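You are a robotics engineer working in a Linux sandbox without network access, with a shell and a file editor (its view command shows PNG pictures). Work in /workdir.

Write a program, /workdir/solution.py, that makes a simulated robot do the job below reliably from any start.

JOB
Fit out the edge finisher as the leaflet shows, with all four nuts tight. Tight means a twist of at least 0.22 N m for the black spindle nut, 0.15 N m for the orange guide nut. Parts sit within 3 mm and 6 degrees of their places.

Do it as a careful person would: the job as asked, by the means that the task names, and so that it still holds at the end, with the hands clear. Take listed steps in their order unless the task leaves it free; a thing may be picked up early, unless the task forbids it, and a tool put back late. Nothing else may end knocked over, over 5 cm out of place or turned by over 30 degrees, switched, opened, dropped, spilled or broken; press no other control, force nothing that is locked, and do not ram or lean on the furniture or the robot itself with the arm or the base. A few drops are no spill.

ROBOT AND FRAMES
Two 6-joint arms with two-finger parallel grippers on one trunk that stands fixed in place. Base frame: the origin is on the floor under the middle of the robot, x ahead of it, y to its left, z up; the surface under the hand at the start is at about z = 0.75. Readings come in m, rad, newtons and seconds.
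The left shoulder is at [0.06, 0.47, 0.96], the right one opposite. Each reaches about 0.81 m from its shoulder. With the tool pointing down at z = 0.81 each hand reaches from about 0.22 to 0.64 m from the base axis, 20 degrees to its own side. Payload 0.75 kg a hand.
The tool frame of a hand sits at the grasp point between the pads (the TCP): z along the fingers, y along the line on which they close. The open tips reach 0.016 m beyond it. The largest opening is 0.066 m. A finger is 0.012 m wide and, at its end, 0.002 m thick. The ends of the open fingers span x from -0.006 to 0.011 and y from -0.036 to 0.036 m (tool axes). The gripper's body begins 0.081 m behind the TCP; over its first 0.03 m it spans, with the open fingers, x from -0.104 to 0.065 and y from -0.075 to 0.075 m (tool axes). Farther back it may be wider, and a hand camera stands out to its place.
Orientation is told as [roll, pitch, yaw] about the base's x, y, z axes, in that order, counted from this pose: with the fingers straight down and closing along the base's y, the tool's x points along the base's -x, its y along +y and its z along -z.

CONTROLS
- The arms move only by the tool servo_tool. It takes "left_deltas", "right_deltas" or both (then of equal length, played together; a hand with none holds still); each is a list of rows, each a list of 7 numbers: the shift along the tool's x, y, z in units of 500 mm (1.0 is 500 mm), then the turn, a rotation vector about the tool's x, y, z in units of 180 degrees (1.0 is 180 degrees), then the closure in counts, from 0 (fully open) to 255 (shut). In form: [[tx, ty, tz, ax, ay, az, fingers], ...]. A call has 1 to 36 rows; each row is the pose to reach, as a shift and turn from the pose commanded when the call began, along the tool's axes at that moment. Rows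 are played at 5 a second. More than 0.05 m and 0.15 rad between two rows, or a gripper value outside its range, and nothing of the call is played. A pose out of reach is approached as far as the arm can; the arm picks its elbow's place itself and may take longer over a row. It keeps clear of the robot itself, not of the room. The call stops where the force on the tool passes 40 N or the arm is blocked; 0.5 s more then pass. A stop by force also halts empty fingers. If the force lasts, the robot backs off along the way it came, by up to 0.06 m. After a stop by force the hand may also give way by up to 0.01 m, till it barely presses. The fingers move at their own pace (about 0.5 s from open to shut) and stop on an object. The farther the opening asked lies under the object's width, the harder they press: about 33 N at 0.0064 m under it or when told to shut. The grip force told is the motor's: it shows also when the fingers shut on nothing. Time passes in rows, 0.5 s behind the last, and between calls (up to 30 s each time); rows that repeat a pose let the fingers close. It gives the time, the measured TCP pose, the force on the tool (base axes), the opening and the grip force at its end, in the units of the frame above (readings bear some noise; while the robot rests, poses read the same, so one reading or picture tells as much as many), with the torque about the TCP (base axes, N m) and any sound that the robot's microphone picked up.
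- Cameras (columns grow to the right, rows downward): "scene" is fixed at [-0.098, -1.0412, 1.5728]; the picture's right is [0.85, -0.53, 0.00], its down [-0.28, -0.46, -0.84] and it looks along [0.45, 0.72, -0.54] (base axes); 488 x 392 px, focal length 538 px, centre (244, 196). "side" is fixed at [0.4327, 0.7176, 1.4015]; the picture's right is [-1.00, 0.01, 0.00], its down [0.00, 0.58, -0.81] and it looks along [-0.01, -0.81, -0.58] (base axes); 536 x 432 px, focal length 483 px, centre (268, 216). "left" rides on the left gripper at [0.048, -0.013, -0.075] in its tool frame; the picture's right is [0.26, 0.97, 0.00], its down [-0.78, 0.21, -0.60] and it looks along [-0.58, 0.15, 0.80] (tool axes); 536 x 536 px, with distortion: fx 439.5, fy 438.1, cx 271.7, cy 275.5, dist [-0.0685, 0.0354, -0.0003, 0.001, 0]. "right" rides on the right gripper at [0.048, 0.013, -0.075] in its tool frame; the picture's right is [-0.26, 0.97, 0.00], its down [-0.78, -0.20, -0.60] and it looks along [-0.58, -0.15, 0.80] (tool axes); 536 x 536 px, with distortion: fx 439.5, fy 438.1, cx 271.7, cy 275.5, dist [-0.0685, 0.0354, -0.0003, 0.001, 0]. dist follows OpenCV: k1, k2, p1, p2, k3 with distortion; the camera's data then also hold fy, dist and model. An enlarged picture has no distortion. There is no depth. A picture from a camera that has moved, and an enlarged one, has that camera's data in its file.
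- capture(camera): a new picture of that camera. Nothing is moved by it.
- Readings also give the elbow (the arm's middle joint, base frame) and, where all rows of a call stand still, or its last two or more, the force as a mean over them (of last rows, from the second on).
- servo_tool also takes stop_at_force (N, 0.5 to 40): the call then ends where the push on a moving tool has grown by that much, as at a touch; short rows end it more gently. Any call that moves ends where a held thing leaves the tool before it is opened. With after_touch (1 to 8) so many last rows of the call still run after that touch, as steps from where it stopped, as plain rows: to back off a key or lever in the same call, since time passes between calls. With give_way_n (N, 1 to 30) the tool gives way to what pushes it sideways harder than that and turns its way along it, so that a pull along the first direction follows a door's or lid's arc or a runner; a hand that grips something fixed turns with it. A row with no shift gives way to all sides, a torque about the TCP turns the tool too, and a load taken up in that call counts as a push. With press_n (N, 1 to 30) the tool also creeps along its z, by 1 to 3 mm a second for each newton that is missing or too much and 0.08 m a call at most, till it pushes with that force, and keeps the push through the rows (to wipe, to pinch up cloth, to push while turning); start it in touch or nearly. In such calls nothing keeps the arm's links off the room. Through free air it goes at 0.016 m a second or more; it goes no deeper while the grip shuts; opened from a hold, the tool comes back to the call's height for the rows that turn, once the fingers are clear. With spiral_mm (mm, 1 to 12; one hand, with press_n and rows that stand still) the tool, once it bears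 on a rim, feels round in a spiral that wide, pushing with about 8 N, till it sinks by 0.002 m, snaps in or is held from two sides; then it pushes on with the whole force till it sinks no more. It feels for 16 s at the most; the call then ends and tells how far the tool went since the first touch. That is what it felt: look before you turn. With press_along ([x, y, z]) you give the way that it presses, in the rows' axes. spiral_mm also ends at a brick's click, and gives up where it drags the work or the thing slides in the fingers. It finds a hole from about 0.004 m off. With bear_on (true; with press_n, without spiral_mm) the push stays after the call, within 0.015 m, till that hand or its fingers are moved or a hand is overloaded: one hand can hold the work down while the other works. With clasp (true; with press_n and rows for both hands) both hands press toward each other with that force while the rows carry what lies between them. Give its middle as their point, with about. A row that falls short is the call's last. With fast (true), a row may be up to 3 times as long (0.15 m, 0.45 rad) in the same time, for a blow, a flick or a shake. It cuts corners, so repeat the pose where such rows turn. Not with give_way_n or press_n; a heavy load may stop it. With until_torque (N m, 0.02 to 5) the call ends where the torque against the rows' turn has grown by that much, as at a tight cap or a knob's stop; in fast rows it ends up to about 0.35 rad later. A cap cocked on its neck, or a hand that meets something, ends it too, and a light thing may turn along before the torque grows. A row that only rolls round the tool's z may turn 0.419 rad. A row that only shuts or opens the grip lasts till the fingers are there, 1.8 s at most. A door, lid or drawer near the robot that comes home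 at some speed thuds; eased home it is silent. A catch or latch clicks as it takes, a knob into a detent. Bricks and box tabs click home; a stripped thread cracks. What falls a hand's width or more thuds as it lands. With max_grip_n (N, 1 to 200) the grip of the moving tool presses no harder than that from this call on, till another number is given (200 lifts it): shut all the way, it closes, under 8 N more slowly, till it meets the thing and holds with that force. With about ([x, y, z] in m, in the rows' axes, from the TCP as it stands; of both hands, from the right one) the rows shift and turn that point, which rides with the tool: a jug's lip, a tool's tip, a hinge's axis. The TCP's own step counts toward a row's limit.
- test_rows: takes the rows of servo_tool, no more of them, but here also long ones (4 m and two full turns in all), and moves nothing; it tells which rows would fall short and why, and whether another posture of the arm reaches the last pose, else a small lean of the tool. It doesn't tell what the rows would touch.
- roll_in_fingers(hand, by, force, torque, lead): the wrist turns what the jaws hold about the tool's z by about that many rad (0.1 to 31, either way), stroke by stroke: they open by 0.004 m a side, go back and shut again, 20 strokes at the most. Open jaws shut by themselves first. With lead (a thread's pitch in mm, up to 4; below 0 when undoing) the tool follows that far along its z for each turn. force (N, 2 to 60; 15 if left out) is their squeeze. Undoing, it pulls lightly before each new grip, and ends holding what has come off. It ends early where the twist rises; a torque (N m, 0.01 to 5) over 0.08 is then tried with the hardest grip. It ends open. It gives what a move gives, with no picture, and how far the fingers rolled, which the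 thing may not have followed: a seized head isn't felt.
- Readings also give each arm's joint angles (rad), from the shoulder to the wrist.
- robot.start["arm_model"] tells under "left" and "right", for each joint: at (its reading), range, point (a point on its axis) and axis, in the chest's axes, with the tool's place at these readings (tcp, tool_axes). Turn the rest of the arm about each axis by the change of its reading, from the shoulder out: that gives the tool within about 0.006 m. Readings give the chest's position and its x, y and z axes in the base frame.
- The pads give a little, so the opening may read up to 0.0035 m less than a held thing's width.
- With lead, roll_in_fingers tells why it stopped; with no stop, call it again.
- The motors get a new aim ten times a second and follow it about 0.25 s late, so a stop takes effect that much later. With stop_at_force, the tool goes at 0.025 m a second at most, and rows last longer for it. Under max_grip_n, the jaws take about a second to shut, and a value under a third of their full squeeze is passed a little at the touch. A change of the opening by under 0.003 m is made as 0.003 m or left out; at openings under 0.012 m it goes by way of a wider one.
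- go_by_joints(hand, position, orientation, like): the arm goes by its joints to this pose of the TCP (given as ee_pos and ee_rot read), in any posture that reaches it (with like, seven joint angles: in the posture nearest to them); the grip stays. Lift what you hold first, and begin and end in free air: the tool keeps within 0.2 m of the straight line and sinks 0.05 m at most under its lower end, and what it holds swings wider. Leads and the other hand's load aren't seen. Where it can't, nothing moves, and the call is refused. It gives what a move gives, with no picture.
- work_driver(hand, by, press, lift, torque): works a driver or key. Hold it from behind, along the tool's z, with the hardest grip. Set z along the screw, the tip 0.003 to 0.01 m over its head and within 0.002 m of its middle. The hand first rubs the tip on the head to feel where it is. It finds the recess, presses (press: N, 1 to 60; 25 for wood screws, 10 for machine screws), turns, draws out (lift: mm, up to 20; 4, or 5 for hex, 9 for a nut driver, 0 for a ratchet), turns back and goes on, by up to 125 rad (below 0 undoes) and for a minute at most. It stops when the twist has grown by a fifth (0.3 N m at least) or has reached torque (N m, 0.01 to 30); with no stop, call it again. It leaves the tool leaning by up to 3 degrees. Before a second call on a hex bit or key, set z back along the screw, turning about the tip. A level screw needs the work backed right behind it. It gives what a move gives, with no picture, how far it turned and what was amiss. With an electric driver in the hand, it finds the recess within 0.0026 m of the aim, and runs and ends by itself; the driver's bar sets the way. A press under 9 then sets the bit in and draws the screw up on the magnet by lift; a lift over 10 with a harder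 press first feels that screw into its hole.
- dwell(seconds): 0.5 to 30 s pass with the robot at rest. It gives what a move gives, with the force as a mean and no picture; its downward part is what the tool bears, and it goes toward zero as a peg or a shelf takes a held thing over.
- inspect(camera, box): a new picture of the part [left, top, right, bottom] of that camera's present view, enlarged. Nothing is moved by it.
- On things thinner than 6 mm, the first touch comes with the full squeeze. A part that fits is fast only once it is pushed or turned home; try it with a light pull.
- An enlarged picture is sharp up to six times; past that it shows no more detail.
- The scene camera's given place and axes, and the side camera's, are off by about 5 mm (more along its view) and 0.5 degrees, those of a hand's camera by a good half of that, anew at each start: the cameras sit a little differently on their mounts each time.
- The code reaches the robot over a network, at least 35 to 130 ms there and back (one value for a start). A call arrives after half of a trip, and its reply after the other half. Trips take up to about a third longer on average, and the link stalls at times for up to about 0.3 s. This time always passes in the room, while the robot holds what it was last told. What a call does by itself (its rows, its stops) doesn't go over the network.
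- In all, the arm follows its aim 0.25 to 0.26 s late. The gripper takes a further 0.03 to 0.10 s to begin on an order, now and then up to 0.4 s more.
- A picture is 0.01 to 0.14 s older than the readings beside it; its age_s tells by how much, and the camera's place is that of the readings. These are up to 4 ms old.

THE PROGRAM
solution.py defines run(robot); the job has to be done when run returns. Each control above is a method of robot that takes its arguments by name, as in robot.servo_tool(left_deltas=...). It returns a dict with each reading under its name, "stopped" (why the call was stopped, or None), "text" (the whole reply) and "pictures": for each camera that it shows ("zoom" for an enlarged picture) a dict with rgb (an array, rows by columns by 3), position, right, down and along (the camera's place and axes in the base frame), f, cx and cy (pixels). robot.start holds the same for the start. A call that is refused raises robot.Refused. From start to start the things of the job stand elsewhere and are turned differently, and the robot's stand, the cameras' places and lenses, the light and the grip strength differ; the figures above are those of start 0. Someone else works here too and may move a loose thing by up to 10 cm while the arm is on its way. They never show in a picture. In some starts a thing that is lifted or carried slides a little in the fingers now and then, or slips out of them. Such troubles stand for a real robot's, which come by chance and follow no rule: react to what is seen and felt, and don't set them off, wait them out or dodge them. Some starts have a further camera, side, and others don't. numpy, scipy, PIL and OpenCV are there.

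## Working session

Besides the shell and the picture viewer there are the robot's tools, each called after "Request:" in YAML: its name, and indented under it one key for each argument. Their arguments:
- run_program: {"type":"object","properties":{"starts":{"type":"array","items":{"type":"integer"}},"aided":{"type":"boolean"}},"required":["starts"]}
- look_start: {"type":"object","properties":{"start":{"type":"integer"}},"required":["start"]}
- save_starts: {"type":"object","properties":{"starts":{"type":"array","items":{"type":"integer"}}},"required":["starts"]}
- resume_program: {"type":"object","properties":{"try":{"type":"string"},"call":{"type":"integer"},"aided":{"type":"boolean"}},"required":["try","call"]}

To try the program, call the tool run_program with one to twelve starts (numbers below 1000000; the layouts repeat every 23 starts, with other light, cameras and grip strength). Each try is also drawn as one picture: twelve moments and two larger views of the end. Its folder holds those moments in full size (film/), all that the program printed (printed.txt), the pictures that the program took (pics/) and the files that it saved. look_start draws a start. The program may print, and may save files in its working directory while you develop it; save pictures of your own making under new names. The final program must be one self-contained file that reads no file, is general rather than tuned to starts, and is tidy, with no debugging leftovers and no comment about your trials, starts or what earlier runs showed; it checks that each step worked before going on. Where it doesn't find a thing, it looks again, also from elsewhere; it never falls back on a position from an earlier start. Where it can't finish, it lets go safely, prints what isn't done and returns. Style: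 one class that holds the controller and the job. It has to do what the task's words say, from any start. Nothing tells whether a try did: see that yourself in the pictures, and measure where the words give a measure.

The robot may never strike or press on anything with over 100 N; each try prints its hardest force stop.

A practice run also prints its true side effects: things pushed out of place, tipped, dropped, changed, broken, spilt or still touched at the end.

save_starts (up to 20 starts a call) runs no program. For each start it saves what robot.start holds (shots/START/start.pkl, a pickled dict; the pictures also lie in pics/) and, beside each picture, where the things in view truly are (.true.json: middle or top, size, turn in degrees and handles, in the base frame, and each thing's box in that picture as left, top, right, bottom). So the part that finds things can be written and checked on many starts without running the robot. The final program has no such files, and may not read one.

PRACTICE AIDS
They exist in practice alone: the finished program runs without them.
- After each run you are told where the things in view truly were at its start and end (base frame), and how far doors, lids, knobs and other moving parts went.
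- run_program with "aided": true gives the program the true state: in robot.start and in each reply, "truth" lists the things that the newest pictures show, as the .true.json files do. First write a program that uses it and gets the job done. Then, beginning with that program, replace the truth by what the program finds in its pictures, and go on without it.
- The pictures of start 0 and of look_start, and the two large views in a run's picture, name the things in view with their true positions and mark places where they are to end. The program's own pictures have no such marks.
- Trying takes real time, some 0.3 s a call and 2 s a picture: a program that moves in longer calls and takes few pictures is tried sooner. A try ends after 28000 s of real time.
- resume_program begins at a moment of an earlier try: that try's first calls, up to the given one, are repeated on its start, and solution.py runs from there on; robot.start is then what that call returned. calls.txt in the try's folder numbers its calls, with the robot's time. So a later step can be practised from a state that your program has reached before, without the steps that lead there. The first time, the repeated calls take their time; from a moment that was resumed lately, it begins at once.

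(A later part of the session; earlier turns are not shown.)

```bash
cd /workdir; cat src/20_fit.py src/30_parts.py
```

```text
    # -------------------------------------------------------------------------------------- pictures

    @staticmethod
    def given_pose(picture):
        axes = np.array([picture["right"], picture["down"], picture["along"]], float).T
        return pose(Rotation.from_matrix(axes).as_matrix(), 1000 * np.array(picture["position"]))

    def look(self, hand, point=None, radius=0.0):
        """Let the hand come to rest and take a picture with its camera; given a point, one enlarged round that."""
        self.call("dwell", seconds=0.5)
        if point is None:
            return self.make_view(hand, self.call("capture", camera=hand)["pictures"][hand])
        plain = SimpleNamespace(picture=self.robot.start["pictures"][hand])
        size = plain.picture["rgb"].shape[0]
        point = apply(self.arm[hand].tip @ inverse(self.tip_pose(hand)), point)
        half = int(np.clip(plain.picture["f"] * radius / point[2], size / 10, size / 2))
        left, top = np.clip(self.pixels(plain, point) - half, 0, size - 2 * half).astype(int).tolist()
        reply = self.call("inspect", camera=hand, box=[left, top, left + 2 * half, top + 2 * half])
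        return self.make_view(hand, reply["pictures"]["zoom"])

    def make_view(self, hand, picture):
        rgb = picture["rgb"].astype("f4")
        red, green, blue = cv2.split(rgb)
        pale = 0.7 * blue + 0.3 * green - 0.6 * np.maximum(red - blue, 0)
        lifted = 16 * np.sqrt(rgb + 6)
        grey = lifted.mean(2, keepdims=True)
        channels = cv2.GaussianBlur(np.dstack([pale, 0.58 * grey + 1.2 * (lifted - grey)]), (0, 0), 0.7)
        view = SimpleNamespace(picture=picture, rgb=rgb, channels=channels, hand=hand,
                               tool=self.read_tool(hand), angles=self.read_angles(hand))
        view.camera = self.camera_pose(self.arm[hand], view.tool, view.angles)
        view.blocked = self.finger_mask(view, self.opening(hand))
        return view

    @staticmethod
    def pixels(view, points):
        """Where points, given in the camera's frame, lie in the picture."""
        picture = view.picture
        flat = points[..., :2] / np.maximum(points[..., 2:], 1.0)
        if "dist" in picture:
            k1, k2, p1, p2, k3 = picture["dist"]
            x, y = flat[..., 0], flat[..., 1]
            r2 = np.minimum(x * x + y * y, 1.5)
            gain = 1 + r2 * (k1 + r2 * (k2 + r2 * k3))
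            flat = np.stack([x * gain + 2 * p1 * x * y + p2 * (r2 + 2 * x * x),
                             y * gain + 2 * p2 * x * y + p1 * (r2 + 2 * y * y)], -1)
        return flat * (picture["f"], picture.get("fy", picture["f"])) + (picture["cx"] - 0.5, picture["cy"] - 0.5)

    @staticmethod
    def in_sight(view, points, pixels):
        height, width = view.blocked.shape
        inside = (points[..., 2] > 15) & (pixels.min(-1) > 3) & (pixels[..., 0] < width - 4) & (pixels[..., 1] < height - 4)
        at = np.where(inside[..., None], pixels, 0).astype(int)
        return inside & ~view.blocked[at[..., 1], at[..., 0]]

    def project_edges(self, view, relative, points, tangents):
        """Edge points in the camera's frame, their pixels and their outward normals in the picture."""
        seen = apply(relative, points)
        pixels = self.pixels(view, seen)
        step = self.pixels(view, apply(relative, points + 0.1 * tangents)) - pixels
        step /= np.linalg.norm(step, axis=1)[:, None] + 1e-12
        return seen, pixels, np.stack([-step[:, 1], step[:, 0]], 1)

    @staticmethod
    def scan(view, pixels, normals, polarity, span):
        """Offsets and strengths of the edges that cross each normal."""
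        offsets = np.arange(-span - 1, span + 1.1, 0.5)
        line = pixels[:, None] + offsets[None, :, None] * normals[:, None]
        across = normals[:, None, ::-1] * (1, -1)
        profile = sum(sample(view.channels, line + k * across) for k in (-1, 0, 1)) / 3
        drop = profile[:, :-2] - profile[:, 2:]
        slope = np.where(polarity[:, None] == 0, np.linalg.norm(drop[..., 1:], axis=2), drop[..., 0] * polarity[:, None])
        before, here, after = slope[:, :-2], slope[:, 1:-1], slope[:, 2:]
        peak = (here > before) & (here >= after) & (here > 2.5)
        fine = 0.25 * (before - after) / np.minimum(before - 2 * here + after, -1e-6)
        return offsets[2:-2] + np.where(peak, fine, 0), np.where(peak, here / (np.abs(here) + 10), 0)

    @staticmethod
    def contrasts(view, grain):
        """Products of the picture's slopes at this grain, from which the contrast across any direction follows."""
        smooth = cv2.GaussianBlur(view.channels[..., 1:], (0, 0), grain)
        across, down = (cv2.Sobel(smooth, cv2.CV_32F, *order) * (grain / 4) for order in ((1, 0), (0, 1)))
        return np.dstack([(across * across).sum(2), 2 * (across * down).sum(2), (down * down).sum(2)])

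    def seek(self, view, contrasts, edges, guess, shifts):
        """Score shifts of a thing, given in its own axes, by the contrast across its edges."""
        points, tangents, _ = edges(inverse(guess)[:3, 3])
        seen, _, normals = self.project_edges(view, guess, points, tangents)
        seen = seen + (shifts @ guess[:3, :3].T)[:, None]
        pixels = self.pixels(view, seen)
        squares = np.stack([normals[:, 0] ** 2, normals[:, 0] * normals[:, 1], normals[:, 1] ** 2], 1)
        contrast = np.sqrt(np.maximum((sample(contrasts, pixels) * squares).sum(2), 0))
        return np.where(self.in_sight(view, seen, pixels), contrast / (contrast + 12), 0.15).mean(1)

    def fit_edges(self, view, edges, guess, spread, span, start=None):
        """Fit a thing's pose in the camera's frame to the picture.

        edges(eye) gives its edge points as seen from a place in its own frame; spread is the doubt in
        the guess, as six deviations or as a covariance, in its own axes.
        """
        prior = np.diag(1 / np.square(spread)) if np.ndim(spread) == 1 else np.linalg.inv(spread)
        fit = SimpleNamespace(pose=guess if start is None else start, support=0.0, share=0.0, information=0 * prior)
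        for limit in [s for s in (30, 16, 9, 5) if s <= span] + [3, 2.5]:
            blur = 0.42 * limit if limit > 5 else 0.27 * limit
            points, tangents, polarity = edges(inverse(fit.pose)[:3, 3])
            seen, pixels, normals = self.project_edges(view, fit.pose, points, tangents)
            use = self.in_sight(view, seen, pixels)
            if use.sum() < 8:
                fit.support = fit.share = 0.0
                break
            points, pixels, normals = points[use], pixels[use], normals[use]
            offsets, strengths = self.scan(view, pixels, normals, polarity[use], limit)
            for _ in range(4):
                seen = apply(fit.pose, points)
                now = self.pixels(view, seen)
                gaps = offsets - ((now - pixels) * normals).sum(1)[:, None]
                votes = strengths * np.exp(-0.5 * (gaps / blur) ** 2)
                total = votes.sum(1)
                weights, residuals = total / (total + 0.08), (votes * gaps).sum(1) / (total + 1e-9)
                rate = np.stack([((self.pixels(view, seen + 0.01 * axis) - now) * normals).sum(1) / 0.01
                                 for axis in fit.pose[:3, :3].T], 1)
                rate = np.hstack([rate, np.cross(points, rate)])
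                fit.information = rate.T @ (rate * weights[:, None]) / blur ** 2
                pull = rate.T @ (weights * residuals) / blur ** 2 - prior @ difference(guess, fit.pose)
                fit.pose = fit.pose @ nudge(np.linalg.solve(fit.information + prior, pull))
            fit.support, fit.share = weights.sum(), weights.mean()
        return fit

    # --------------------------------------------------------------------------------------- fingers

    @staticmethod
    def finger_corners(width, side, rise):
        """The inner and outer corners of a finger's cross-section, this far above its end."""
        inner, outer = side * (width / 2 + 0.098 * rise), side * (width / 2 + 2.2 + 0.426 * rise)
        return np.array([[4.9 + 0.357 * rise, inner, -rise], [-4.9 - 0.357 * rise, inner, -rise],
                         [-4.9 - 0.205 * rise, outer, -rise], [4.9 + 0.205 * rise, outer, -rise]])

    def finger_mask(self, view, width):
        mask = np.zeros(view.rgb.shape[:2], "u1")
        for side in (1, -1):
            corners = np.vstack([self.finger_corners(width, side, rise) for rise in range(0, 61, 10)])
            pixels = self.pixels(view, apply(self.arm[view.hand].tip, corners))
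            cv2.fillConvexPoly(mask, cv2.convexHull(pixels.astype("i4")), 1)
        return cv2.dilate(mask, np.ones((9, 9), "u1")) > 0

    def finger_edges(self, width):
        edges = []
        for side in (1, -1):
            end, low, high = (self.finger_corners(width, side, rise) for rise in (0, 30, 45))
            for a, b, count in ((end[0], end[1], 6), (end[1], high[1], 24), (low[3], end[3], 24)):
                edges.append((segment(*(a, b)[::side], count), 0))
        return gather(edges)

    def find_fingers(self, hand):
        """Learn from their outlines where the fingers are in front of the camera."""
        arm = self.arm[hand]
        view = self.look(hand)
        view.blocked[:] = False
        edges = self.finger_edges(self.opening(hand))
        guess = inverse(arm.mount) @ pose(None, TIP)
        dark = cv2.GaussianBlur(np.log(view.rgb.max(2) + 10), (0, 0), 1.5)
        shifts = np.stack(np.meshgrid(*[np.arange(-8, 8.1, 1.0)] * 3), -1).reshape(-1, 3)
        seen, _, normals = self.project_edges(view, guess, *edges[:2])
        pixels = self.pixels(view, seen + shifts[:, None])
        contrast = np.clip(sample(dark, pixels + 5 * normals) - sample(dark, pixels - 5 * normals), -0.5, 0.8).mean(1)
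        fit = self.fit_edges(view, lambda eye: edges, guess, [4, 4, 4, 0.005, 0.005, 0.005], 9,
                             shifted(guess, shifts[contrast.argmax()]))
        if fit.share > 0.6:
            arm.tip = fit.pose
        return fit.share > 0.6

    # --------------------------------------------------------------------------------------- machine

    def machine_edges(self, eye):
        """The edges of the machine that show from this place in its frame."""
        x, y = PLATE
        corners = [(x, -y, 0), (x, y, 0), (-x, y, 0), (-x, -y, 0)]
        groups = [[(segment(corners[i], corners[(i + 1) % 4], 40 if i % 2 else 60), 1) for i in range(4)]]
        solids = [None]
        for px, py, radius, height in POSTS.values():
            foot, first, _, second = cylinder_outline(eye, (px, py), radius - 0.1, 0, height - 1, 4)
            groups.append([(foot, -1), (first, 0), (second, 0)])
            solids.append(((px, py), radius + 2, 0, height + 1))
        *centre, radius, height = ROUND_SOCKET
        groups.append([(edge, -1) for edge in cylinder_outline(eye, centre, radius, 0, height, 18)])
        solids.append((centre, radius + 2, 0, height + 1))
        *centre, half, height = SQUARE_SOCKET
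        groups.append([(edge, -1) for edge in box_outline(eye, centre, half, 0, height, 4)[0]])
        solids.append((centre, 1.3 * half + 2, 0, height + 1))
        points, tangents, polarity = gather(sum(groups, []))
        owner = np.concatenate([np.full(sum(len(e[0]) for e, _ in group), i) for i, group in enumerate(groups)])
        shows = np.ones(len(points), bool)
        for i, solid in enumerate(solids):
            if solid:
                shows &= (owner == i) | ~hidden(points, eye, *solid)
        shows &= ~self.behind_parts(points, eye, self.fitted + self.parts_in_hand())
        return points[shows], tangents[shows], polarity[shows]

    def behind_parts(self, points, eye, parts):
        covered = np.zeros(len(points), bool)
        for part in parts:
            for centre, radius, low, high in self.cylinders(part.kind, part.place):
                covered |= hidden(points, eye, centre, radius + 2, low - 1, high + 1)
        return covered

    def parts_in_hand(self):
        return [SimpleNamespace(kind=arm.held.kind, place=inverse(self.machine) @ self.tip_pose(hand) @ arm.held.pose)
                for hand, arm in self.arm.items() if arm.held]

    @staticmethod
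    def cylinders(kind, place):
        """Upright cylinders that together cover a part."""
        radius, height = PARTS[kind][:2]
        spots = np.linspace(-1, 1, 15) * (GUIDE_HALF_LENGTH - 6) if kind == "guide" else [0]
        radius *= {"guide": 1.15, "wax": 1.35}.get(kind, 1)
        return [(apply(place, (x, 0, 0))[:2], radius, place[2, 3], place[2, 3] + height) for x in spots]

    def spot_machine(self, view):
        """Places where the picture shows a plain pale plate of the machine's size, the likeliest first."""
        cell = 4.0
        xs, ys = np.arange(150, 800, cell), np.arange(-450, 450, cell)
        grid = np.stack([*np.meshgrid(xs, ys, indexing="ij"), np.full((len(xs), len(ys)), TABLE + PLATE_HEIGHT)], -1)
        seen = apply(inverse(view.camera), grid)
        pixels = self.pixels(view, seen)
        red, green, blue = cv2.split(sample(view.rgb, pixels) + 1)
        lit = self.in_sight(view, seen, pixels) & (green > 60)
        if lit.sum() < 2000:
            return
        wood = np.percentile((blue / red)[lit], 15)
        pale = lit * ((blue / red > 1.38 * wood) & (red / green > 0.85)) - 0.7 * (lit & (blue / red < 1.2 * wood))
        a, b = np.meshgrid(*[np.arange(-45, 46) * cell] * 2, indexing="ij")
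        yaws, scores = np.radians(np.arange(-30, 31, 3)), []
        for yaw in yaws:
            margin = np.maximum(np.abs(a * np.cos(yaw) + b * np.sin(yaw)) - PLATE[0],
                                np.abs(b * np.cos(yaw) - a * np.sin(yaw)) - PLATE[1])
            inside, band = margin < 0, (margin >= 0) & (margin < 24)
            kernel = inside / inside.sum() - band / band.sum()
            scores.append(cv2.filter2D(pale, -1, kernel, borderType=cv2.BORDER_CONSTANT))
        scores = np.where(grid[..., 0] < REACH + 30, scores, -np.inf)
        for _ in range(3):
            k, i, j = np.unravel_index(scores.argmax(), scores.shape)
            scores[:, np.linalg.norm(grid - grid[i, j], axis=2) < 60] = -np.inf
            yield pose(turn(UP * yaws[k]), grid[i, j])

    def find_machine(self):
        """Look down from one place after another until the machine's edges fit a picture."""
        for x, y, yaw in ((360, 130, -0.2), (340, 20, 0.0), (430, 250, -0.9), (430, 60, -1.2)):
            for hand, arm in self.arm.items():
                self.follow(hand, [pose(attitude(arm.side * yaw, -0.3), (x, arm.side * y, LOOKOUT_HEIGHT))])
                self.find_fingers(hand)
                view = self.look(hand)
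                self.park(hand)
                for guess in self.spot_machine(view):
                    fit = self.search_machine(view, guess)
                    if fit.share > 0.7 and fit.support > 130:
                        found = view.camera @ fit.pose
                        self.machine = pose(turn(UP * heading(found[:, 0])), [*found[:2, 3], TABLE + PLATE_HEIGHT])
                        return
        raise Setback("the machine is not to be seen")

    def search_machine(self, view, machine):
        """Fit the machine in a picture whose camera pose is still some degrees in doubt."""
        guess = inverse(view.camera) @ machine
        smooth = cv2.GaussianBlur(view.channels[..., 0], (0, 0), 3)
        slopes = np.dstack([cv2.Sobel(smooth, cv2.CV_32F, *order) / 8 for order in ((1, 0), (0, 1))])
        points, tangents, polarity = self.machine_edges(inverse(guess)[:3, 3])
        tilts = np.stack(np.meshgrid(*[np.arange(-0.2, 0.201, 0.01)] * 2, [0]), -1).reshape(-1, 3)
        tilts = Rotation.from_rotvec(tilts).as_matrix()
        starts = []
        for roll in np.arange(-0.15, 0.151, 0.03):
            rolled = pose(turn(UP * roll)) @ guess
            seen, _, normals = self.project_edges(view, rolled, points, tangents)
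            seen = seen @ tilts.transpose(0, 2, 1)
            pixels = self.pixels(view, seen)
            drop = -(sample(slopes, pixels) * normals).sum(2) * polarity
            score = (np.tanh(drop / 4) * self.in_sight(view, seen, pixels)).sum(1)
            starts.append((score.max(), pose(tilts[score.argmax()]) @ rolled))
        starts.sort(key=lambda start: -start[0])
        fits = [self.fit_edges(view, self.machine_edges, guess, [50, 50, 50, 0.1, 0.1, 0.1], 16, start)
                for _, start in starts[:5]]
        return max(fits, key=lambda fit: fit.support)

    def calibrate(self):
        """Fit the arms' errors and the machine's place to all pictures of the machine so far."""
        arm_spread = np.r_[[2.0] * 3, [0.012] * 2, 0.02, 0.02, 0.02, 0.04, 0.04, 0.05, [3.0] * 3, [0.007] * 3]
        prior = 1 / np.r_[arm_spread, arm_spread, 50, 50, 0.5, 0.2] ** 2
        floor = np.diag(np.r_[[0.3] * 3, [0.001] * 3] ** 2)
        for _ in range(3):
            values = np.r_[self.arm["left"].errors, self.arm["right"].errors,
                           0, 0, self.machine[2, 3] - TABLE - PLATE_HEIGHT, 0]
            normal, pull = np.diag(prior), -prior * values
            for sighting in self.sightings:
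                arm = self.arm[sighting.hand]
                camera = self.camera_pose(arm, sighting.tool, sighting.angles)
                _, axes, points = self.forward(arm, sighting.angles)
                centre, rotation = self.machine[:3, 3], self.machine[:3, :3]
                turns = [(axis, points[0]) for axis in np.eye(3)[:2]] + list(zip(axes, points))
                rates = [np.r_[axis, 0, 0, 0] for axis in np.eye(3)]
                rates += [np.r_[np.cross(axis, centre - point), axis] for axis, point in turns]
                rates += [np.r_[axis, 0, 0, 0] for axis in camera[:3, :3].T]
                rates += [np.r_[np.cross(axis, centre - camera[:3, 3]), axis] for axis in camera[:3, :3].T]
                rate = np.zeros((len(prior), 6))
                first = 17 * HANDS.index(sighting.hand)
                rate[first:first + 17], rate[34:] = rates, -np.eye(6)[[0, 1, 2, 5]]
                rate = np.hstack([rate[:, :3] @ rotation, rate[:, 3:] @ rotation]).T
                error = -difference(self.machine, camera @ sighting.fit.pose)
                weight = np.linalg.inv(np.linalg.inv(sighting.fit.information + 1e-6 * np.eye(6)) + floor)
                sighting.misfit = error @ weight @ error
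                weight /= 1 + sighting.misfit / 40 if sighting.weighed else 1
                normal += rate.T @ weight @ rate
                pull += rate.T @ weight @ error
            step = np.linalg.solve(normal, pull)
            self.arm["left"].errors += step[:17]
            self.arm["right"].errors += step[17:34]
            self.machine = pose(turn(UP * step[37]) @ self.machine[:3, :3], self.machine[:3, 3] + step[34:37])
        for sighting in self.sightings:
            sighting.weighed = True

    def note_sighting(self, view, fit):
        self.sightings.append(SimpleNamespace(hand=view.hand, tool=view.tool, angles=view.angles, fit=fit, weighed=False))
        self.calibrate()
        view.camera = self.camera_pose(self.arm[view.hand], view.tool, view.angles)

    def viewpoint(self, hand, target, yaw, lean, height):
        """The fingers' pose at this height from which the camera has the target ahead of their ends."""
        camera = pose(attitude(yaw, lean)) @ inverse(self.arm[hand].tip)
        ray = camera[:3, :3] @ (0, -0.2, 1)
        position = np.asarray(target) + ray * (height + camera[2, 3] - target[2]) / ray[2] - camera[:3, 3]
        return pose(attitude(yaw, lean), position)

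    def learn_arm(self, hand):
        """Look at the machine from several postures to learn where the hand truly is."""
        arm = self.arm[hand]
        fingers_found, good = False, 0
        for yaw, lean, height in ((0.5, 0.0, 1010), (0.0, 0.0, 1000), (1.1, 0.1, 1000), (1.65, 0.15, 980), (0.8, -0.2, 975),
                                  (0.4, 0.35, 945), (-0.45, 0.15, 980), (0.75, 0.15, 950), (1.2, 0.35, 960)):
            self.follow(hand, [self.viewpoint(hand, self.machine[:3, 3], -arm.side * yaw, lean, height)])
            fingers_found = fingers_found or self.find_fingers(hand)
            view = self.look(hand)
            if good < 2:
                fit = self.search_machine(view, self.machine)
            else:
                fit = self.fit_edges(view, self.machine_edges, inverse(view.camera) @ self.machine, [8, 8, 8, 0.03, 0.03, 0.03], 16)
            if fit.share > 0.6 and fit.support > 70:
                self.note_sighting(view, fit)
                good += 1
        self.park(hand)
        if good < 4 or not fingers_found:
            raise Setback(f"the {hand} hand's camera does not make out the machine and the fingers")

    # ----------------------------------------------------------------------------------------- parts

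    @staticmethod
    def part_edges(kind, eye):
        """The edges of a part that show from this place in its frame."""
        shape, middle = PARTS[kind], np.zeros(2)
        if kind in ("wax", "guide"):
            half = (shape.face + (GUIDE_HALF_LENGTH - shape.radius) * (kind == "guide"), shape.face)
            edges = sum(box_outline(eye, middle, half, 0.3, shape.height - shape.drop, 3 if kind == "guide" else 1.5), [])
            edges += [arc((side * GUIDE_HOLE, 0), shape.mouth, shape.height, 0, 2 * np.pi, 24)
                      for side in (1, -1) if kind == "guide"]
            return gather([(edge, 0) for edge in edges])
        edges = [arc(middle, shape.face, shape.height, 0, 2 * np.pi, 60)]
        bevels = [(shape.rim, shape.drop, 1, 60)] if shape.rim else []
        if shape.mouth:
            edges.append(arc(middle, shape.mouth, shape.height, 0, 2 * np.pi, 30))
            bevels.append((shape.mouth - 0.6, 0.6, -1, 30))
        for radius, drop, sense, count in bevels:
            points, tangents = arc(middle, radius, shape.height - drop, 0, 2 * np.pi, count)
            shows = ((sense * np.cross(tangents, UP) + UP) * (eye - points)).sum(1) > 0
            edges.append((points[shows], tangents[shows]))
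        if shape.height > 17:
            foot, first, _, second = cylinder_outline(eye, middle, shape.radius, shape.drop, shape.height - 3, 12)
            edges += [foot, first, second]
        return gather([(edge, 0) for edge in edges])

    def fit_part(self, view, kind, guess, spread, reach, depth=0.0, squashed=1.0):
        """Fit a part to a picture, after a search this far to its sides and along the line of sight, and over its tilts."""
        def edges(eye):
            points, tangents, polarity = self.part_edges(kind, eye)
            shows = ~behind_machine(apply(camera @ guess, points) + 2 * UP, camera[:3, 3])
            return points[shows] * (1, squashed, 1), tangents[shows] * (1, squashed, 1), polarity[shows]

        camera, top = inverse(self.machine) @ view.camera, UP * PARTS[kind].height
        if len(edges(inverse(guess)[:3, 3])[0]) < 20:
            return SimpleNamespace(pose=guess, support=0.0, share=0.0)
        scale, eye = view.picture["f"] / guess[2, 3], inverse(guess)[:3, 3] - top
        step = max(1.5 / scale, reach / 18)
        contrasts, starts = self.contrasts(view, 0.7 * step * scale), []
        for tilt in lattice((1.6 * spread[3], 1.6 * spread[4], 0), 0.08):
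            for nearer in lattice([depth], 2.0):
                tilted = guess @ pose(turn(tilt), top - turn(tilt) @ top + nearer * eye / np.linalg.norm(eye))
                shifts = lattice((reach, reach, 0), step)
                scores = self.seek(view, contrasts, edges, tilted, shifts)
                starts.append((scores.max(), tilted @ pose(None, shifts[scores.argmax()])))
        starts.sort(key=lambda start: -start[0])
        return max((self.fit_edges(view, edges, guess, spread, 5, start) for _, start in starts[:8]), key=lambda fit: fit.support)
```

```bash
cd /workdir; cat src/35_survey.py src/40_room.py
```

```text
    # ---------------------------------------------------------------------------------------- survey

    def survey(self):
        """Look over the table, from more and more places, until every part that is still needed is found. Tells what is not."""
        views = []
        for swing, lean, drop in ((0.0, -0.3, 0), (0.3, -0.1, 30), (-0.3, 0.1, 50)):
            for hand, arm in self.arm.items():
                self.ask_opening(hand, OPEN)
                for x, y, yaw, more in ((-90, 270, 0.4, 0), (-90, 270, 0, 0), (-90, 150, 0, 0), (0, 270, -1, 0),
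                                        (-170, 270, -1.5, 0), (-170, 70, -1.5, 0), (170, 270, -1.5, 0.3)):
                    target = apply(self.machine, (x, arm.side * y, -PLATE_HEIGHT))
                    self.travel(hand, self.viewpoint(hand, target, arm.side * (yaw + swing), lean + more, LOOKOUT_HEIGHT - drop),
                                exactly=False)
                    views.append(self.look(hand))
            missing = self.take_stock(views)
            if not missing:
                break
        return missing

    def overhead(self, view, images, height):
        """Maps, with cells of 2 mm, of what these images hold at a height of the machine's frame; where it shows well."""
        size = (MAP[1] + 1, MAP[0] + 1)
        points = np.dstack([*np.meshgrid(*[np.linspace(-half, half, half // 4 + 1) for half in MAP], indexing="ij"),
                            np.full(np.array(MAP) // 4 + 1, height)])
        relative = inverse(view.camera) @ self.machine
        seen, eye = apply(relative, points), inverse(relative)[:3, 3]
        steep = eye[2] - height > 0.6 * np.linalg.norm(seen, axis=2)
        coarse = np.dstack([self.pixels(view, seen), steep & ~behind_machine(points, eye)]).astype("f4")
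        fine = cv2.warpAffine(coarse, np.float32([[4, 0, 0], [0, 4, 0]]), size)
        clear = cv2.remap((~view.blocked).astype("f4"), fine[..., 0], fine[..., 1], cv2.INTER_LINEAR)
        return [sample(image, fine) for image in images], (clear > 0.99) & (fine[..., 2] > 0.7)

    def tints(self, view):
        """The picture's colours counted from that of the table's wood, or None if too little of it shows."""
        logs = np.log(cv2.GaussianBlur(view.rgb, (0, 0), 0.8) + 8)
        tints = np.dstack([logs.mean(2), logs[..., 0] - logs[..., 1], logs[..., 1] - logs[..., 2]])
        (colours,), shows = self.overhead(view, [tints], -PLATE_HEIGHT)
        near = np.s_[MAP[0] // 2 - 120:MAP[0] // 2 + 75:3, MAP[1] // 2 - 170:MAP[1] // 2 + 170:3]
        colours = colours[near][shows[near]]
        if len(colours) < 200:
            return None
        warmth = colours[:, 1:].sum(1)
        return tints - np.median(colours[np.abs(warmth - np.percentile(warmth, 75)) < 0.15], 0)

    def paint(self, pictures, tint, height):
        """Maps of how many pictures show this colour at a height, and of how many show the place at all."""
        layers = [self.overhead(view, [agreement(tints, tint)], height) for view, tints in pictures]
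        return sum(agrees * shows for (agrees,), shows in layers), sum(shows.astype("f4") for _, shows in layers)

    @staticmethod
    def stencil(kind, yaw):
        """Masks of a part's top and of a band round it."""
        shape = PARTS[kind]
        half = (shape.face + (GUIDE_HALF_LENGTH - shape.radius) * (kind == "guide"), shape.face)
        count = round(half[0] / 2 + 7)
        points = np.abs(lattice((2 * count, 2 * count, 0), 2) @ turn(UP * yaw))[:, :2]
        spot = np.linalg.norm(points, axis=1)
        margin = (points - half).max(1) if kind in ("wax", "guide") else spot - shape.face
        top = (margin < -0.5) & ((spot > shape.mouth + 0.5) | (not shape.mouth) | (kind == "guide"))
        return [mask.reshape(2 * count + 1, -1).astype("f4") for mask in (top, (margin > 3) & (margin < 8))]

    def candidates(self, pictures, kind, ground, count):
        """The places on the table or on the plate where the colours look most like this part's top."""
        agreed, seen = self.paint(pictures, TINTS[kind], ground + PARTS[kind].height)
        agreed, seen = agreed / np.maximum(seen, 1), np.minimum(seen, 1)
        yaws = np.radians({"guide": np.arange(0, 180, 4), "wax": np.arange(0, 90, 15)}.get(kind, [0]))
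        scores = []
        for yaw in yaws:
            inside, around = (cv2.filter2D(agreed, -1, mask) / np.maximum(cv2.filter2D(seen, -1, mask), 0.6 * mask.sum())
                              for mask in self.stencil(kind, yaw))
            scores.append(inside - around)
        cells = lattice(MAP, 2.0).reshape(*seen.shape, 2)
        allowed = (np.abs(cells) < BODY).all(2) == (ground == 0)
        for x, y, radius, _ in SITES.values():
            allowed &= np.linalg.norm(cells - (x, y), axis=2) > radius + 5
        which, scores = np.argmax(scores, 0), np.max(scores, 0) * allowed
        for _ in range(count):
            at = np.unravel_index(scores.argmax(), scores.shape)
            if scores[at] > 0.2:
                yield scores[at], pose(turn(UP * yaws[which[at]]), (*cells[at], ground))
            scores[np.linalg.norm(cells - cells[at], axis=2) < 1.5 * PARTS[kind].radius] = 0

    def showing(self, view, part, camera=None):
        """The share of a part's top that shows to the camera of this view, or would from another place."""
        shape = PARTS[part.kind]
        spots = [centre for centre, *_ in self.cylinders(part.kind, part.place)]
        rim = np.vstack([arc(spot, 0.9 * shape.face, part.place[2, 3] + shape.height + 1.1, 0, 2 * np.pi, 12)[0] for spot in spots])
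        relative = inverse(view.camera if camera is None else camera) @ self.machine
        seen, eye = apply(relative, rim), inverse(relative)[:3, 3]
        others = [other for other in self.fitted + self.loose if other is not part]
        return (self.in_sight(view, seen, self.pixels(view, seen)) & ~behind_machine(rim, eye)
                & ~self.behind_parts(rim, eye, others)).mean()

    def confirm(self, part, views):
        """Fit a part's edges in the pictures that show it best. Corrects its place and tells how well they fit."""
        guesses = [(self.showing(view, part), inverse(view.camera) @ self.machine @ part.place, view) for view in views]
        guesses.sort(key=lambda guess: np.linalg.norm(guess[1][:3, 3]) / 500 - guess[0])
        fits = [(self.fit_part(view, part.kind, guess, self.doubt(part.kind, 4), 5), view)
                for shows, guess, view in guesses[:4] if shows > 0.5]
        fits = sorted(fits, key=lambda pair: -pair[0].share)[:2]
        if not fits:
            return 0.0
        places = [inverse(self.machine) @ view.camera @ fit.pose for fit, view in fits]
        part.place = pose(turn(UP * heading(places[0][:, 0])), [*np.mean(places, 0)[:2, 3], part.place[2, 3]])
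        return np.mean([fit.share for fit, _ in fits])

    @staticmethod
    def doubt(kind, sideways, height=0.05, tilt=0.001):
        """The spread for fitting a part; its turn about the upright shows only if it is not round."""
        return [sideways, sideways, height, tilt, tilt, {"wax": 0.05, "guide": 0.015}.get(kind, 0.0002) * sideways]

    def take_stock(self, views):
        """Find the parts that are not yet fitted and map all else that stands about. Tells what is missing."""
        pictures = [(view, tints) for view in views if (tints := self.tints(view)) is not None]
        missing = [step.kind for step in STEPS[len(self.fitted):]]
        self.loose = []
        for ground in (-PLATE_HEIGHT, 0.0):
            found = []
            for kind in sorted(set(missing)):
                for likeness, place in self.candidates(pictures, kind, ground, missing.count(kind) + 3):
                    part = SimpleNamespace(kind=kind, place=place)
                    share = self.confirm(part, views)
                    part.score = likeness + 2 * share if share > 0.4 else 0
                    found.append(part)
            for part in sorted(found, key=lambda part: -part.score):
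                if part.kind in missing and part.score > 1.45 and all(self.apart(part, other) for other in self.loose):
                    self.loose.append(part)
                    missing.remove(part.kind)
        self.map_clutter(pictures)
        return missing

    def apart(self, part, other):
        return all(np.linalg.norm(a[0] - b[0]) > 0.7 * (a[1] + b[1])
                   for a in self.cylinders(part.kind, part.place) for b in self.cylinders(other.kind, other.place))

    def map_clutter(self, pictures):
        """Whatever is not bare table is taken for a low thing, at the back for a leaning sheet, in front for the drop."""
        wood, _ = self.paint(pictures, WOOD, -PLATE_HEIGHT)
        bench, seen = self.paint(pictures, BENCH, -PLATE_HEIGHT)
        bare, shown = (cv2.warpAffine(mask.astype("u1"), np.float32([[2, 0, 0], [0, 2, 0]]), self.clutter.shape[::-1],
                                      flags=cv2.INTER_NEAREST) for mask in ((wood > 0.7) | (bench > 0.8 * seen), seen > 0))
        bare[self.footprint(pose(), np.add(BODY, 4))] = 1
        for part in self.loose:
            for centre, radius, *_ in self.cylinders(part.kind, part.place):
                bare[self.footprint(pose(None, (*centre, 0)), radius + 5)] = 1
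        _, labels, sizes, _ = cv2.connectedComponentsWithStats(cv2.morphologyEx(bare, cv2.MORPH_CLOSE, disc(4)))
        covered = labels != 1 + sizes[1:, cv2.CC_STAT_AREA].argmax()
        large = cv2.morphologyEx(covered.astype("u1"), cv2.MORPH_OPEN, np.ones((45, 45), "u1"))
        depth = np.zeros(large.shape, "f4")
        for row in range(MAP[0] + 100, len(depth)):
            depth[row] = (depth[row - 1] + 1) * large[row]
        heights = np.maximum(np.where(large, 35, 6 * (covered & shown)), np.minimum(10 * np.ceil(0.21 * depth), 270))
        heights[np.logical_and.accumulate(covered) & (np.arange(len(depth)) < MAP[0] - 200)[:, None]] = 0.5
        self.clutter = (heights - PLATE_HEIGHT).astype("f4")

    # ---------------------------------------------------------------------------- room for the hands

    def footprint(self, place, size):
        """The map's cells under a round thing of this radius, or under a box of these half sizes."""
        cells = lattice([np.linalg.norm(size) + 1] * 2, 1.0) + np.rint(place[:2, 3])
        offsets = (cells - place[:2, 3]) @ place[:2, :2]
        inside = (np.abs(offsets) <= size).all(1) if np.ndim(size) else np.linalg.norm(offsets, axis=1) <= size
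        return self.cells(cells[inside])

    @staticmethod
    def cells(points):
        index = np.clip(np.rint(points[..., :2]) + MAP, 0, np.multiply(MAP, 2)).astype(int)
        return index[..., 0], index[..., 1]

    def relief(self, without=None, parts=None):
        """A map, with cells of 1 mm, of how high things stand in the machine's frame."""
        things = [(pose(), BODY, 0)] + [(pose(None, (x, y, 0)), size, top) for x, y, *size, top in FITTINGS.values()]
        things += [(pose(None, (x, y, 0)), (size, size) if site == "square socket" else size, top)
                   for site, (x, y, size, top) in SITES.items() if site != "studs"]
        for part in self.fitted + self.loose if parts is None else parts:
            if part is not without:
                radius, height = PARTS[part.kind][:2]
                size = {"wax": (radius, radius), "guide": (GUIDE_HALF_LENGTH, radius)}.get(part.kind, radius)
                things.append((part.place, size, part.place[2, 3] + height))
        heights = self.clutter.copy()
        for place, size, top in things:
            cells = self.footprint(place, size)
            heights[cells] = np.maximum(heights[cells], top)
        return heights

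    def hand_points(self, hand, width):
        """Points on the fingers, the rail, the camera, the housing across from it and the wrist, in the tip frame."""
        points = []
        for side in (1, -1):
            for rise in (0, 3, 7, 12, 17, 22, 27, 32, 37, 42, 47, 52, 58, 64, 72, 80):
                corners = self.finger_corners(width, side, min(rise, 66)) - UP * max(rise - 66, 0)
                points += [corners, (corners + np.roll(corners, 1, 0)) / 2]
        points += [lattice((26, 78, 0), 13) + (-2, 0, -89), lattice((39, 78, 0), 13) + (-6, 0, -125),
                   lattice((10, 10, 10), 10) + (46, -13 * self.arm[hand].side, -96),
                   lattice((26, 26, 0), 13) + (-88, 0, -110), lattice((0, 26, 13), 13) + (-120, 0, -140),
                   lattice((45, 45, 0), 15) + (-4, 0, -165), lattice((45, 45, 0), 15) + (-4, 0, -215)]
        return np.vstack(points)

    def clearance(self, relief, tips, points):
        """For each pose of the fingers, how far to the side these points stay from all that is as high as they."""
        relative = (inverse(self.machine) @ tips).astype("f4")
        spots = points.astype("f4") @ relative[:, :3, :3].transpose(0, 2, 1) + relative[:, None, :3, 3]
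        caution = np.maximum(-0.04 * points[:, 2], 0)
        rows, columns = self.cells(spots)
        top, left = max(rows.min() - 25, 0), max(columns.min() - 25, 0)
        patch = relief[top:rows.max() + 25, left:columns.max() + 25]
        levels = np.unique(patch)
        room = [cv2.distanceTransform((patch < level).astype("u1"), cv2.DIST_L2, 5) for level in [*levels, np.inf]]
        above = np.searchsorted(levels, spots[..., 2] - caution)
        return np.minimum(np.array(room)[above, rows - top, columns - left] - caution, 20).min(1)

    def posture(self, hand, tips):
        """For poses of the fingers: the arm's stretch, the upper arm's slope and the wrist's swivel, bend and roll."""
        wrist = self.stretch(self.arm[hand], tips)
        level, distance = np.linalg.norm(wrist[..., :2], axis=-1), np.linalg.norm(wrist, axis=-1)
        slope, elbow = np.arctan2(wrist[..., 2], level), np.arccos(np.minimum(distance / ARM_LENGTH, 1))
        forearm = wrist * (1, 1, 0) * (np.cos(slope - elbow) / level)[..., None] + np.sin(slope - elbow)[..., None] * UP
        x, y, z = (tips[..., :3, axis] for axis in range(3))
        side, hinge = np.cross(UP, forearm), np.cross(forearm, z)
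        return (distance, slope + elbow, np.arctan2(dot(z, side), dot(hinge, side)),
                np.arccos(np.clip(dot(z, forearm), -1, 1)), np.arctan2(-dot(hinge, x), dot(hinge, y)))

    def strain(self, hand, tips):
        """How awkward poses of the fingers are, also for being near one that brought trouble: infinite if out of reach."""
        distance, slope, swivel, bend, roll = self.posture(hand, tips)
        cost = (roll / 1.7) ** 2 + (swivel / 1.1) ** 4
        possible = (distance > 180) & (np.abs(roll) < 2.5) & (np.abs(swivel) < 1.5)
        for room, ample, worst in ((REACH - 2 - distance, 28, 3), (self.room_to_trunk(tips) - 1, 30, 6),
                                   (slope - UPPER_ARM_SLOPE, 0.06, 4), (bend - WRIST_BEND, 0.27, 3.2)):
            cost, possible = cost + worst * np.maximum(1 - room / ample, 0) ** 2, possible & (room > 0)
        for trouble in self.arm[hand].troubles:
            cost = cost + 3 * np.exp(-(((tips - trouble) / (0.6, 0.6, 0.6, 60)) ** 2).sum((-2, -1)))
        return np.where(possible, cost, np.inf)

    def bearing(self, hand, tip):
        """The way the hand faces, counted on past a half turn as the arm's joints do."""
        *_, swivel, bend, roll = self.posture(hand, tip)
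        return heading(self.stretch(self.arm[hand], tip)) + roll - swivel * np.cos(bend)

    def travel(self, hand, goal, exactly=True):
        """Go up, across and down to a pose, as high as the things on the way ask for; unless exactly, stay that high."""
        arm = self.arm[hand]
        for other in HANDS:
            if other != hand and not self.arm[other].parked:
                self.park(other)
        start = self.tip_pose(hand)
        if np.linalg.norm((goal - start)[:2, 3]) < 10 and np.linalg.norm(difference(start, goal)[3:]) < 0.08:
            return self.move(hand, [goal], 15)
        swing = self.bearing(hand, goal) - self.bearing(hand, start)
        unswung = pose(turn(-UP * swing) @ goal[:3, :3], goal[:3, 3])
        step = difference(start, unswung)
        count = int(max(np.linalg.norm((goal - start)[:2, 3]) / 30, (abs(swing) + np.linalg.norm(step[3:])) / 0.11)) + 2
        path = [between(start, unswung, share) for share in np.linspace(0, 1, count)]
        path = [pose(turn(UP * swing * k / (count - 1)) @ tip[:3, :3], tip[:3, 3]) for k, tip in enumerate(path)]

        points = self.hand_points(hand, OPEN)
        if arm.held:
            rims = [arc(centre, radius, 0, 0, 2 * np.pi, 8)[0] for centre, radius, *_ in self.cylinders(arm.held.kind, pose())]
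            points = np.vstack([points, apply(arm.held.pose, np.vstack(rims))])
        floor = np.maximum(cv2.dilate(self.relief(), np.ones((37, 37), "u1")), 0) + 14
        heights = []
        for tip in path:
            for _ in range(3):
                spots = apply(inverse(self.machine) @ self.within_reach(arm, tip), points)
                tip = shifted(tip, UP * max((floor[self.cells(spots)] - spots[:, 2]).max(), 0))
            heights.append(tip[2, 3])
        apart = np.abs(np.subtract.outer(*[np.arange(count)] * 2))
        heights = (np.array(heights) - 20 * np.maximum(apart - 1, 0)).max(1)
        path = [shifted(tip, UP * (height - tip[2, 3])) for tip, height in zip(path, heights)]

        legs = [(path[:1], 20)] if heights[0] > start[2, 3] + 5 else []
        legs += [(path[1:], 40)] + ([([goal], 15)] if exactly and heights[-1] > goal[2, 3] + 1 else [])
        for tips, pace in legs:
            self.move(hand, tips, pace)

    def move(self, hand, tips, pace):
        """A move through free air."""
        stopped = self.follow(hand, tips, pace)
        if stopped or np.linalg.norm((self.tip_pose(hand) - self.within_reach(self.arm[hand], tips[-1]))[:3, 3]) > 35:
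            raise Setback(f"the {hand} arm did not get where it was sent ({stopped or 'blocked'})")

    def park(self, hand):
        arm = self.arm[hand]
        home = pose(attitude(0, 0), arm.shoulder + (220, 0, 60))
        if self.tip_pose(hand)[2, 3] > LOOKOUT_HEIGHT - 60 or self.machine is None:
            self.follow(hand, [home])
        else:
            arm.parked = True
            self.travel(hand, home)
        arm.parked = True
```

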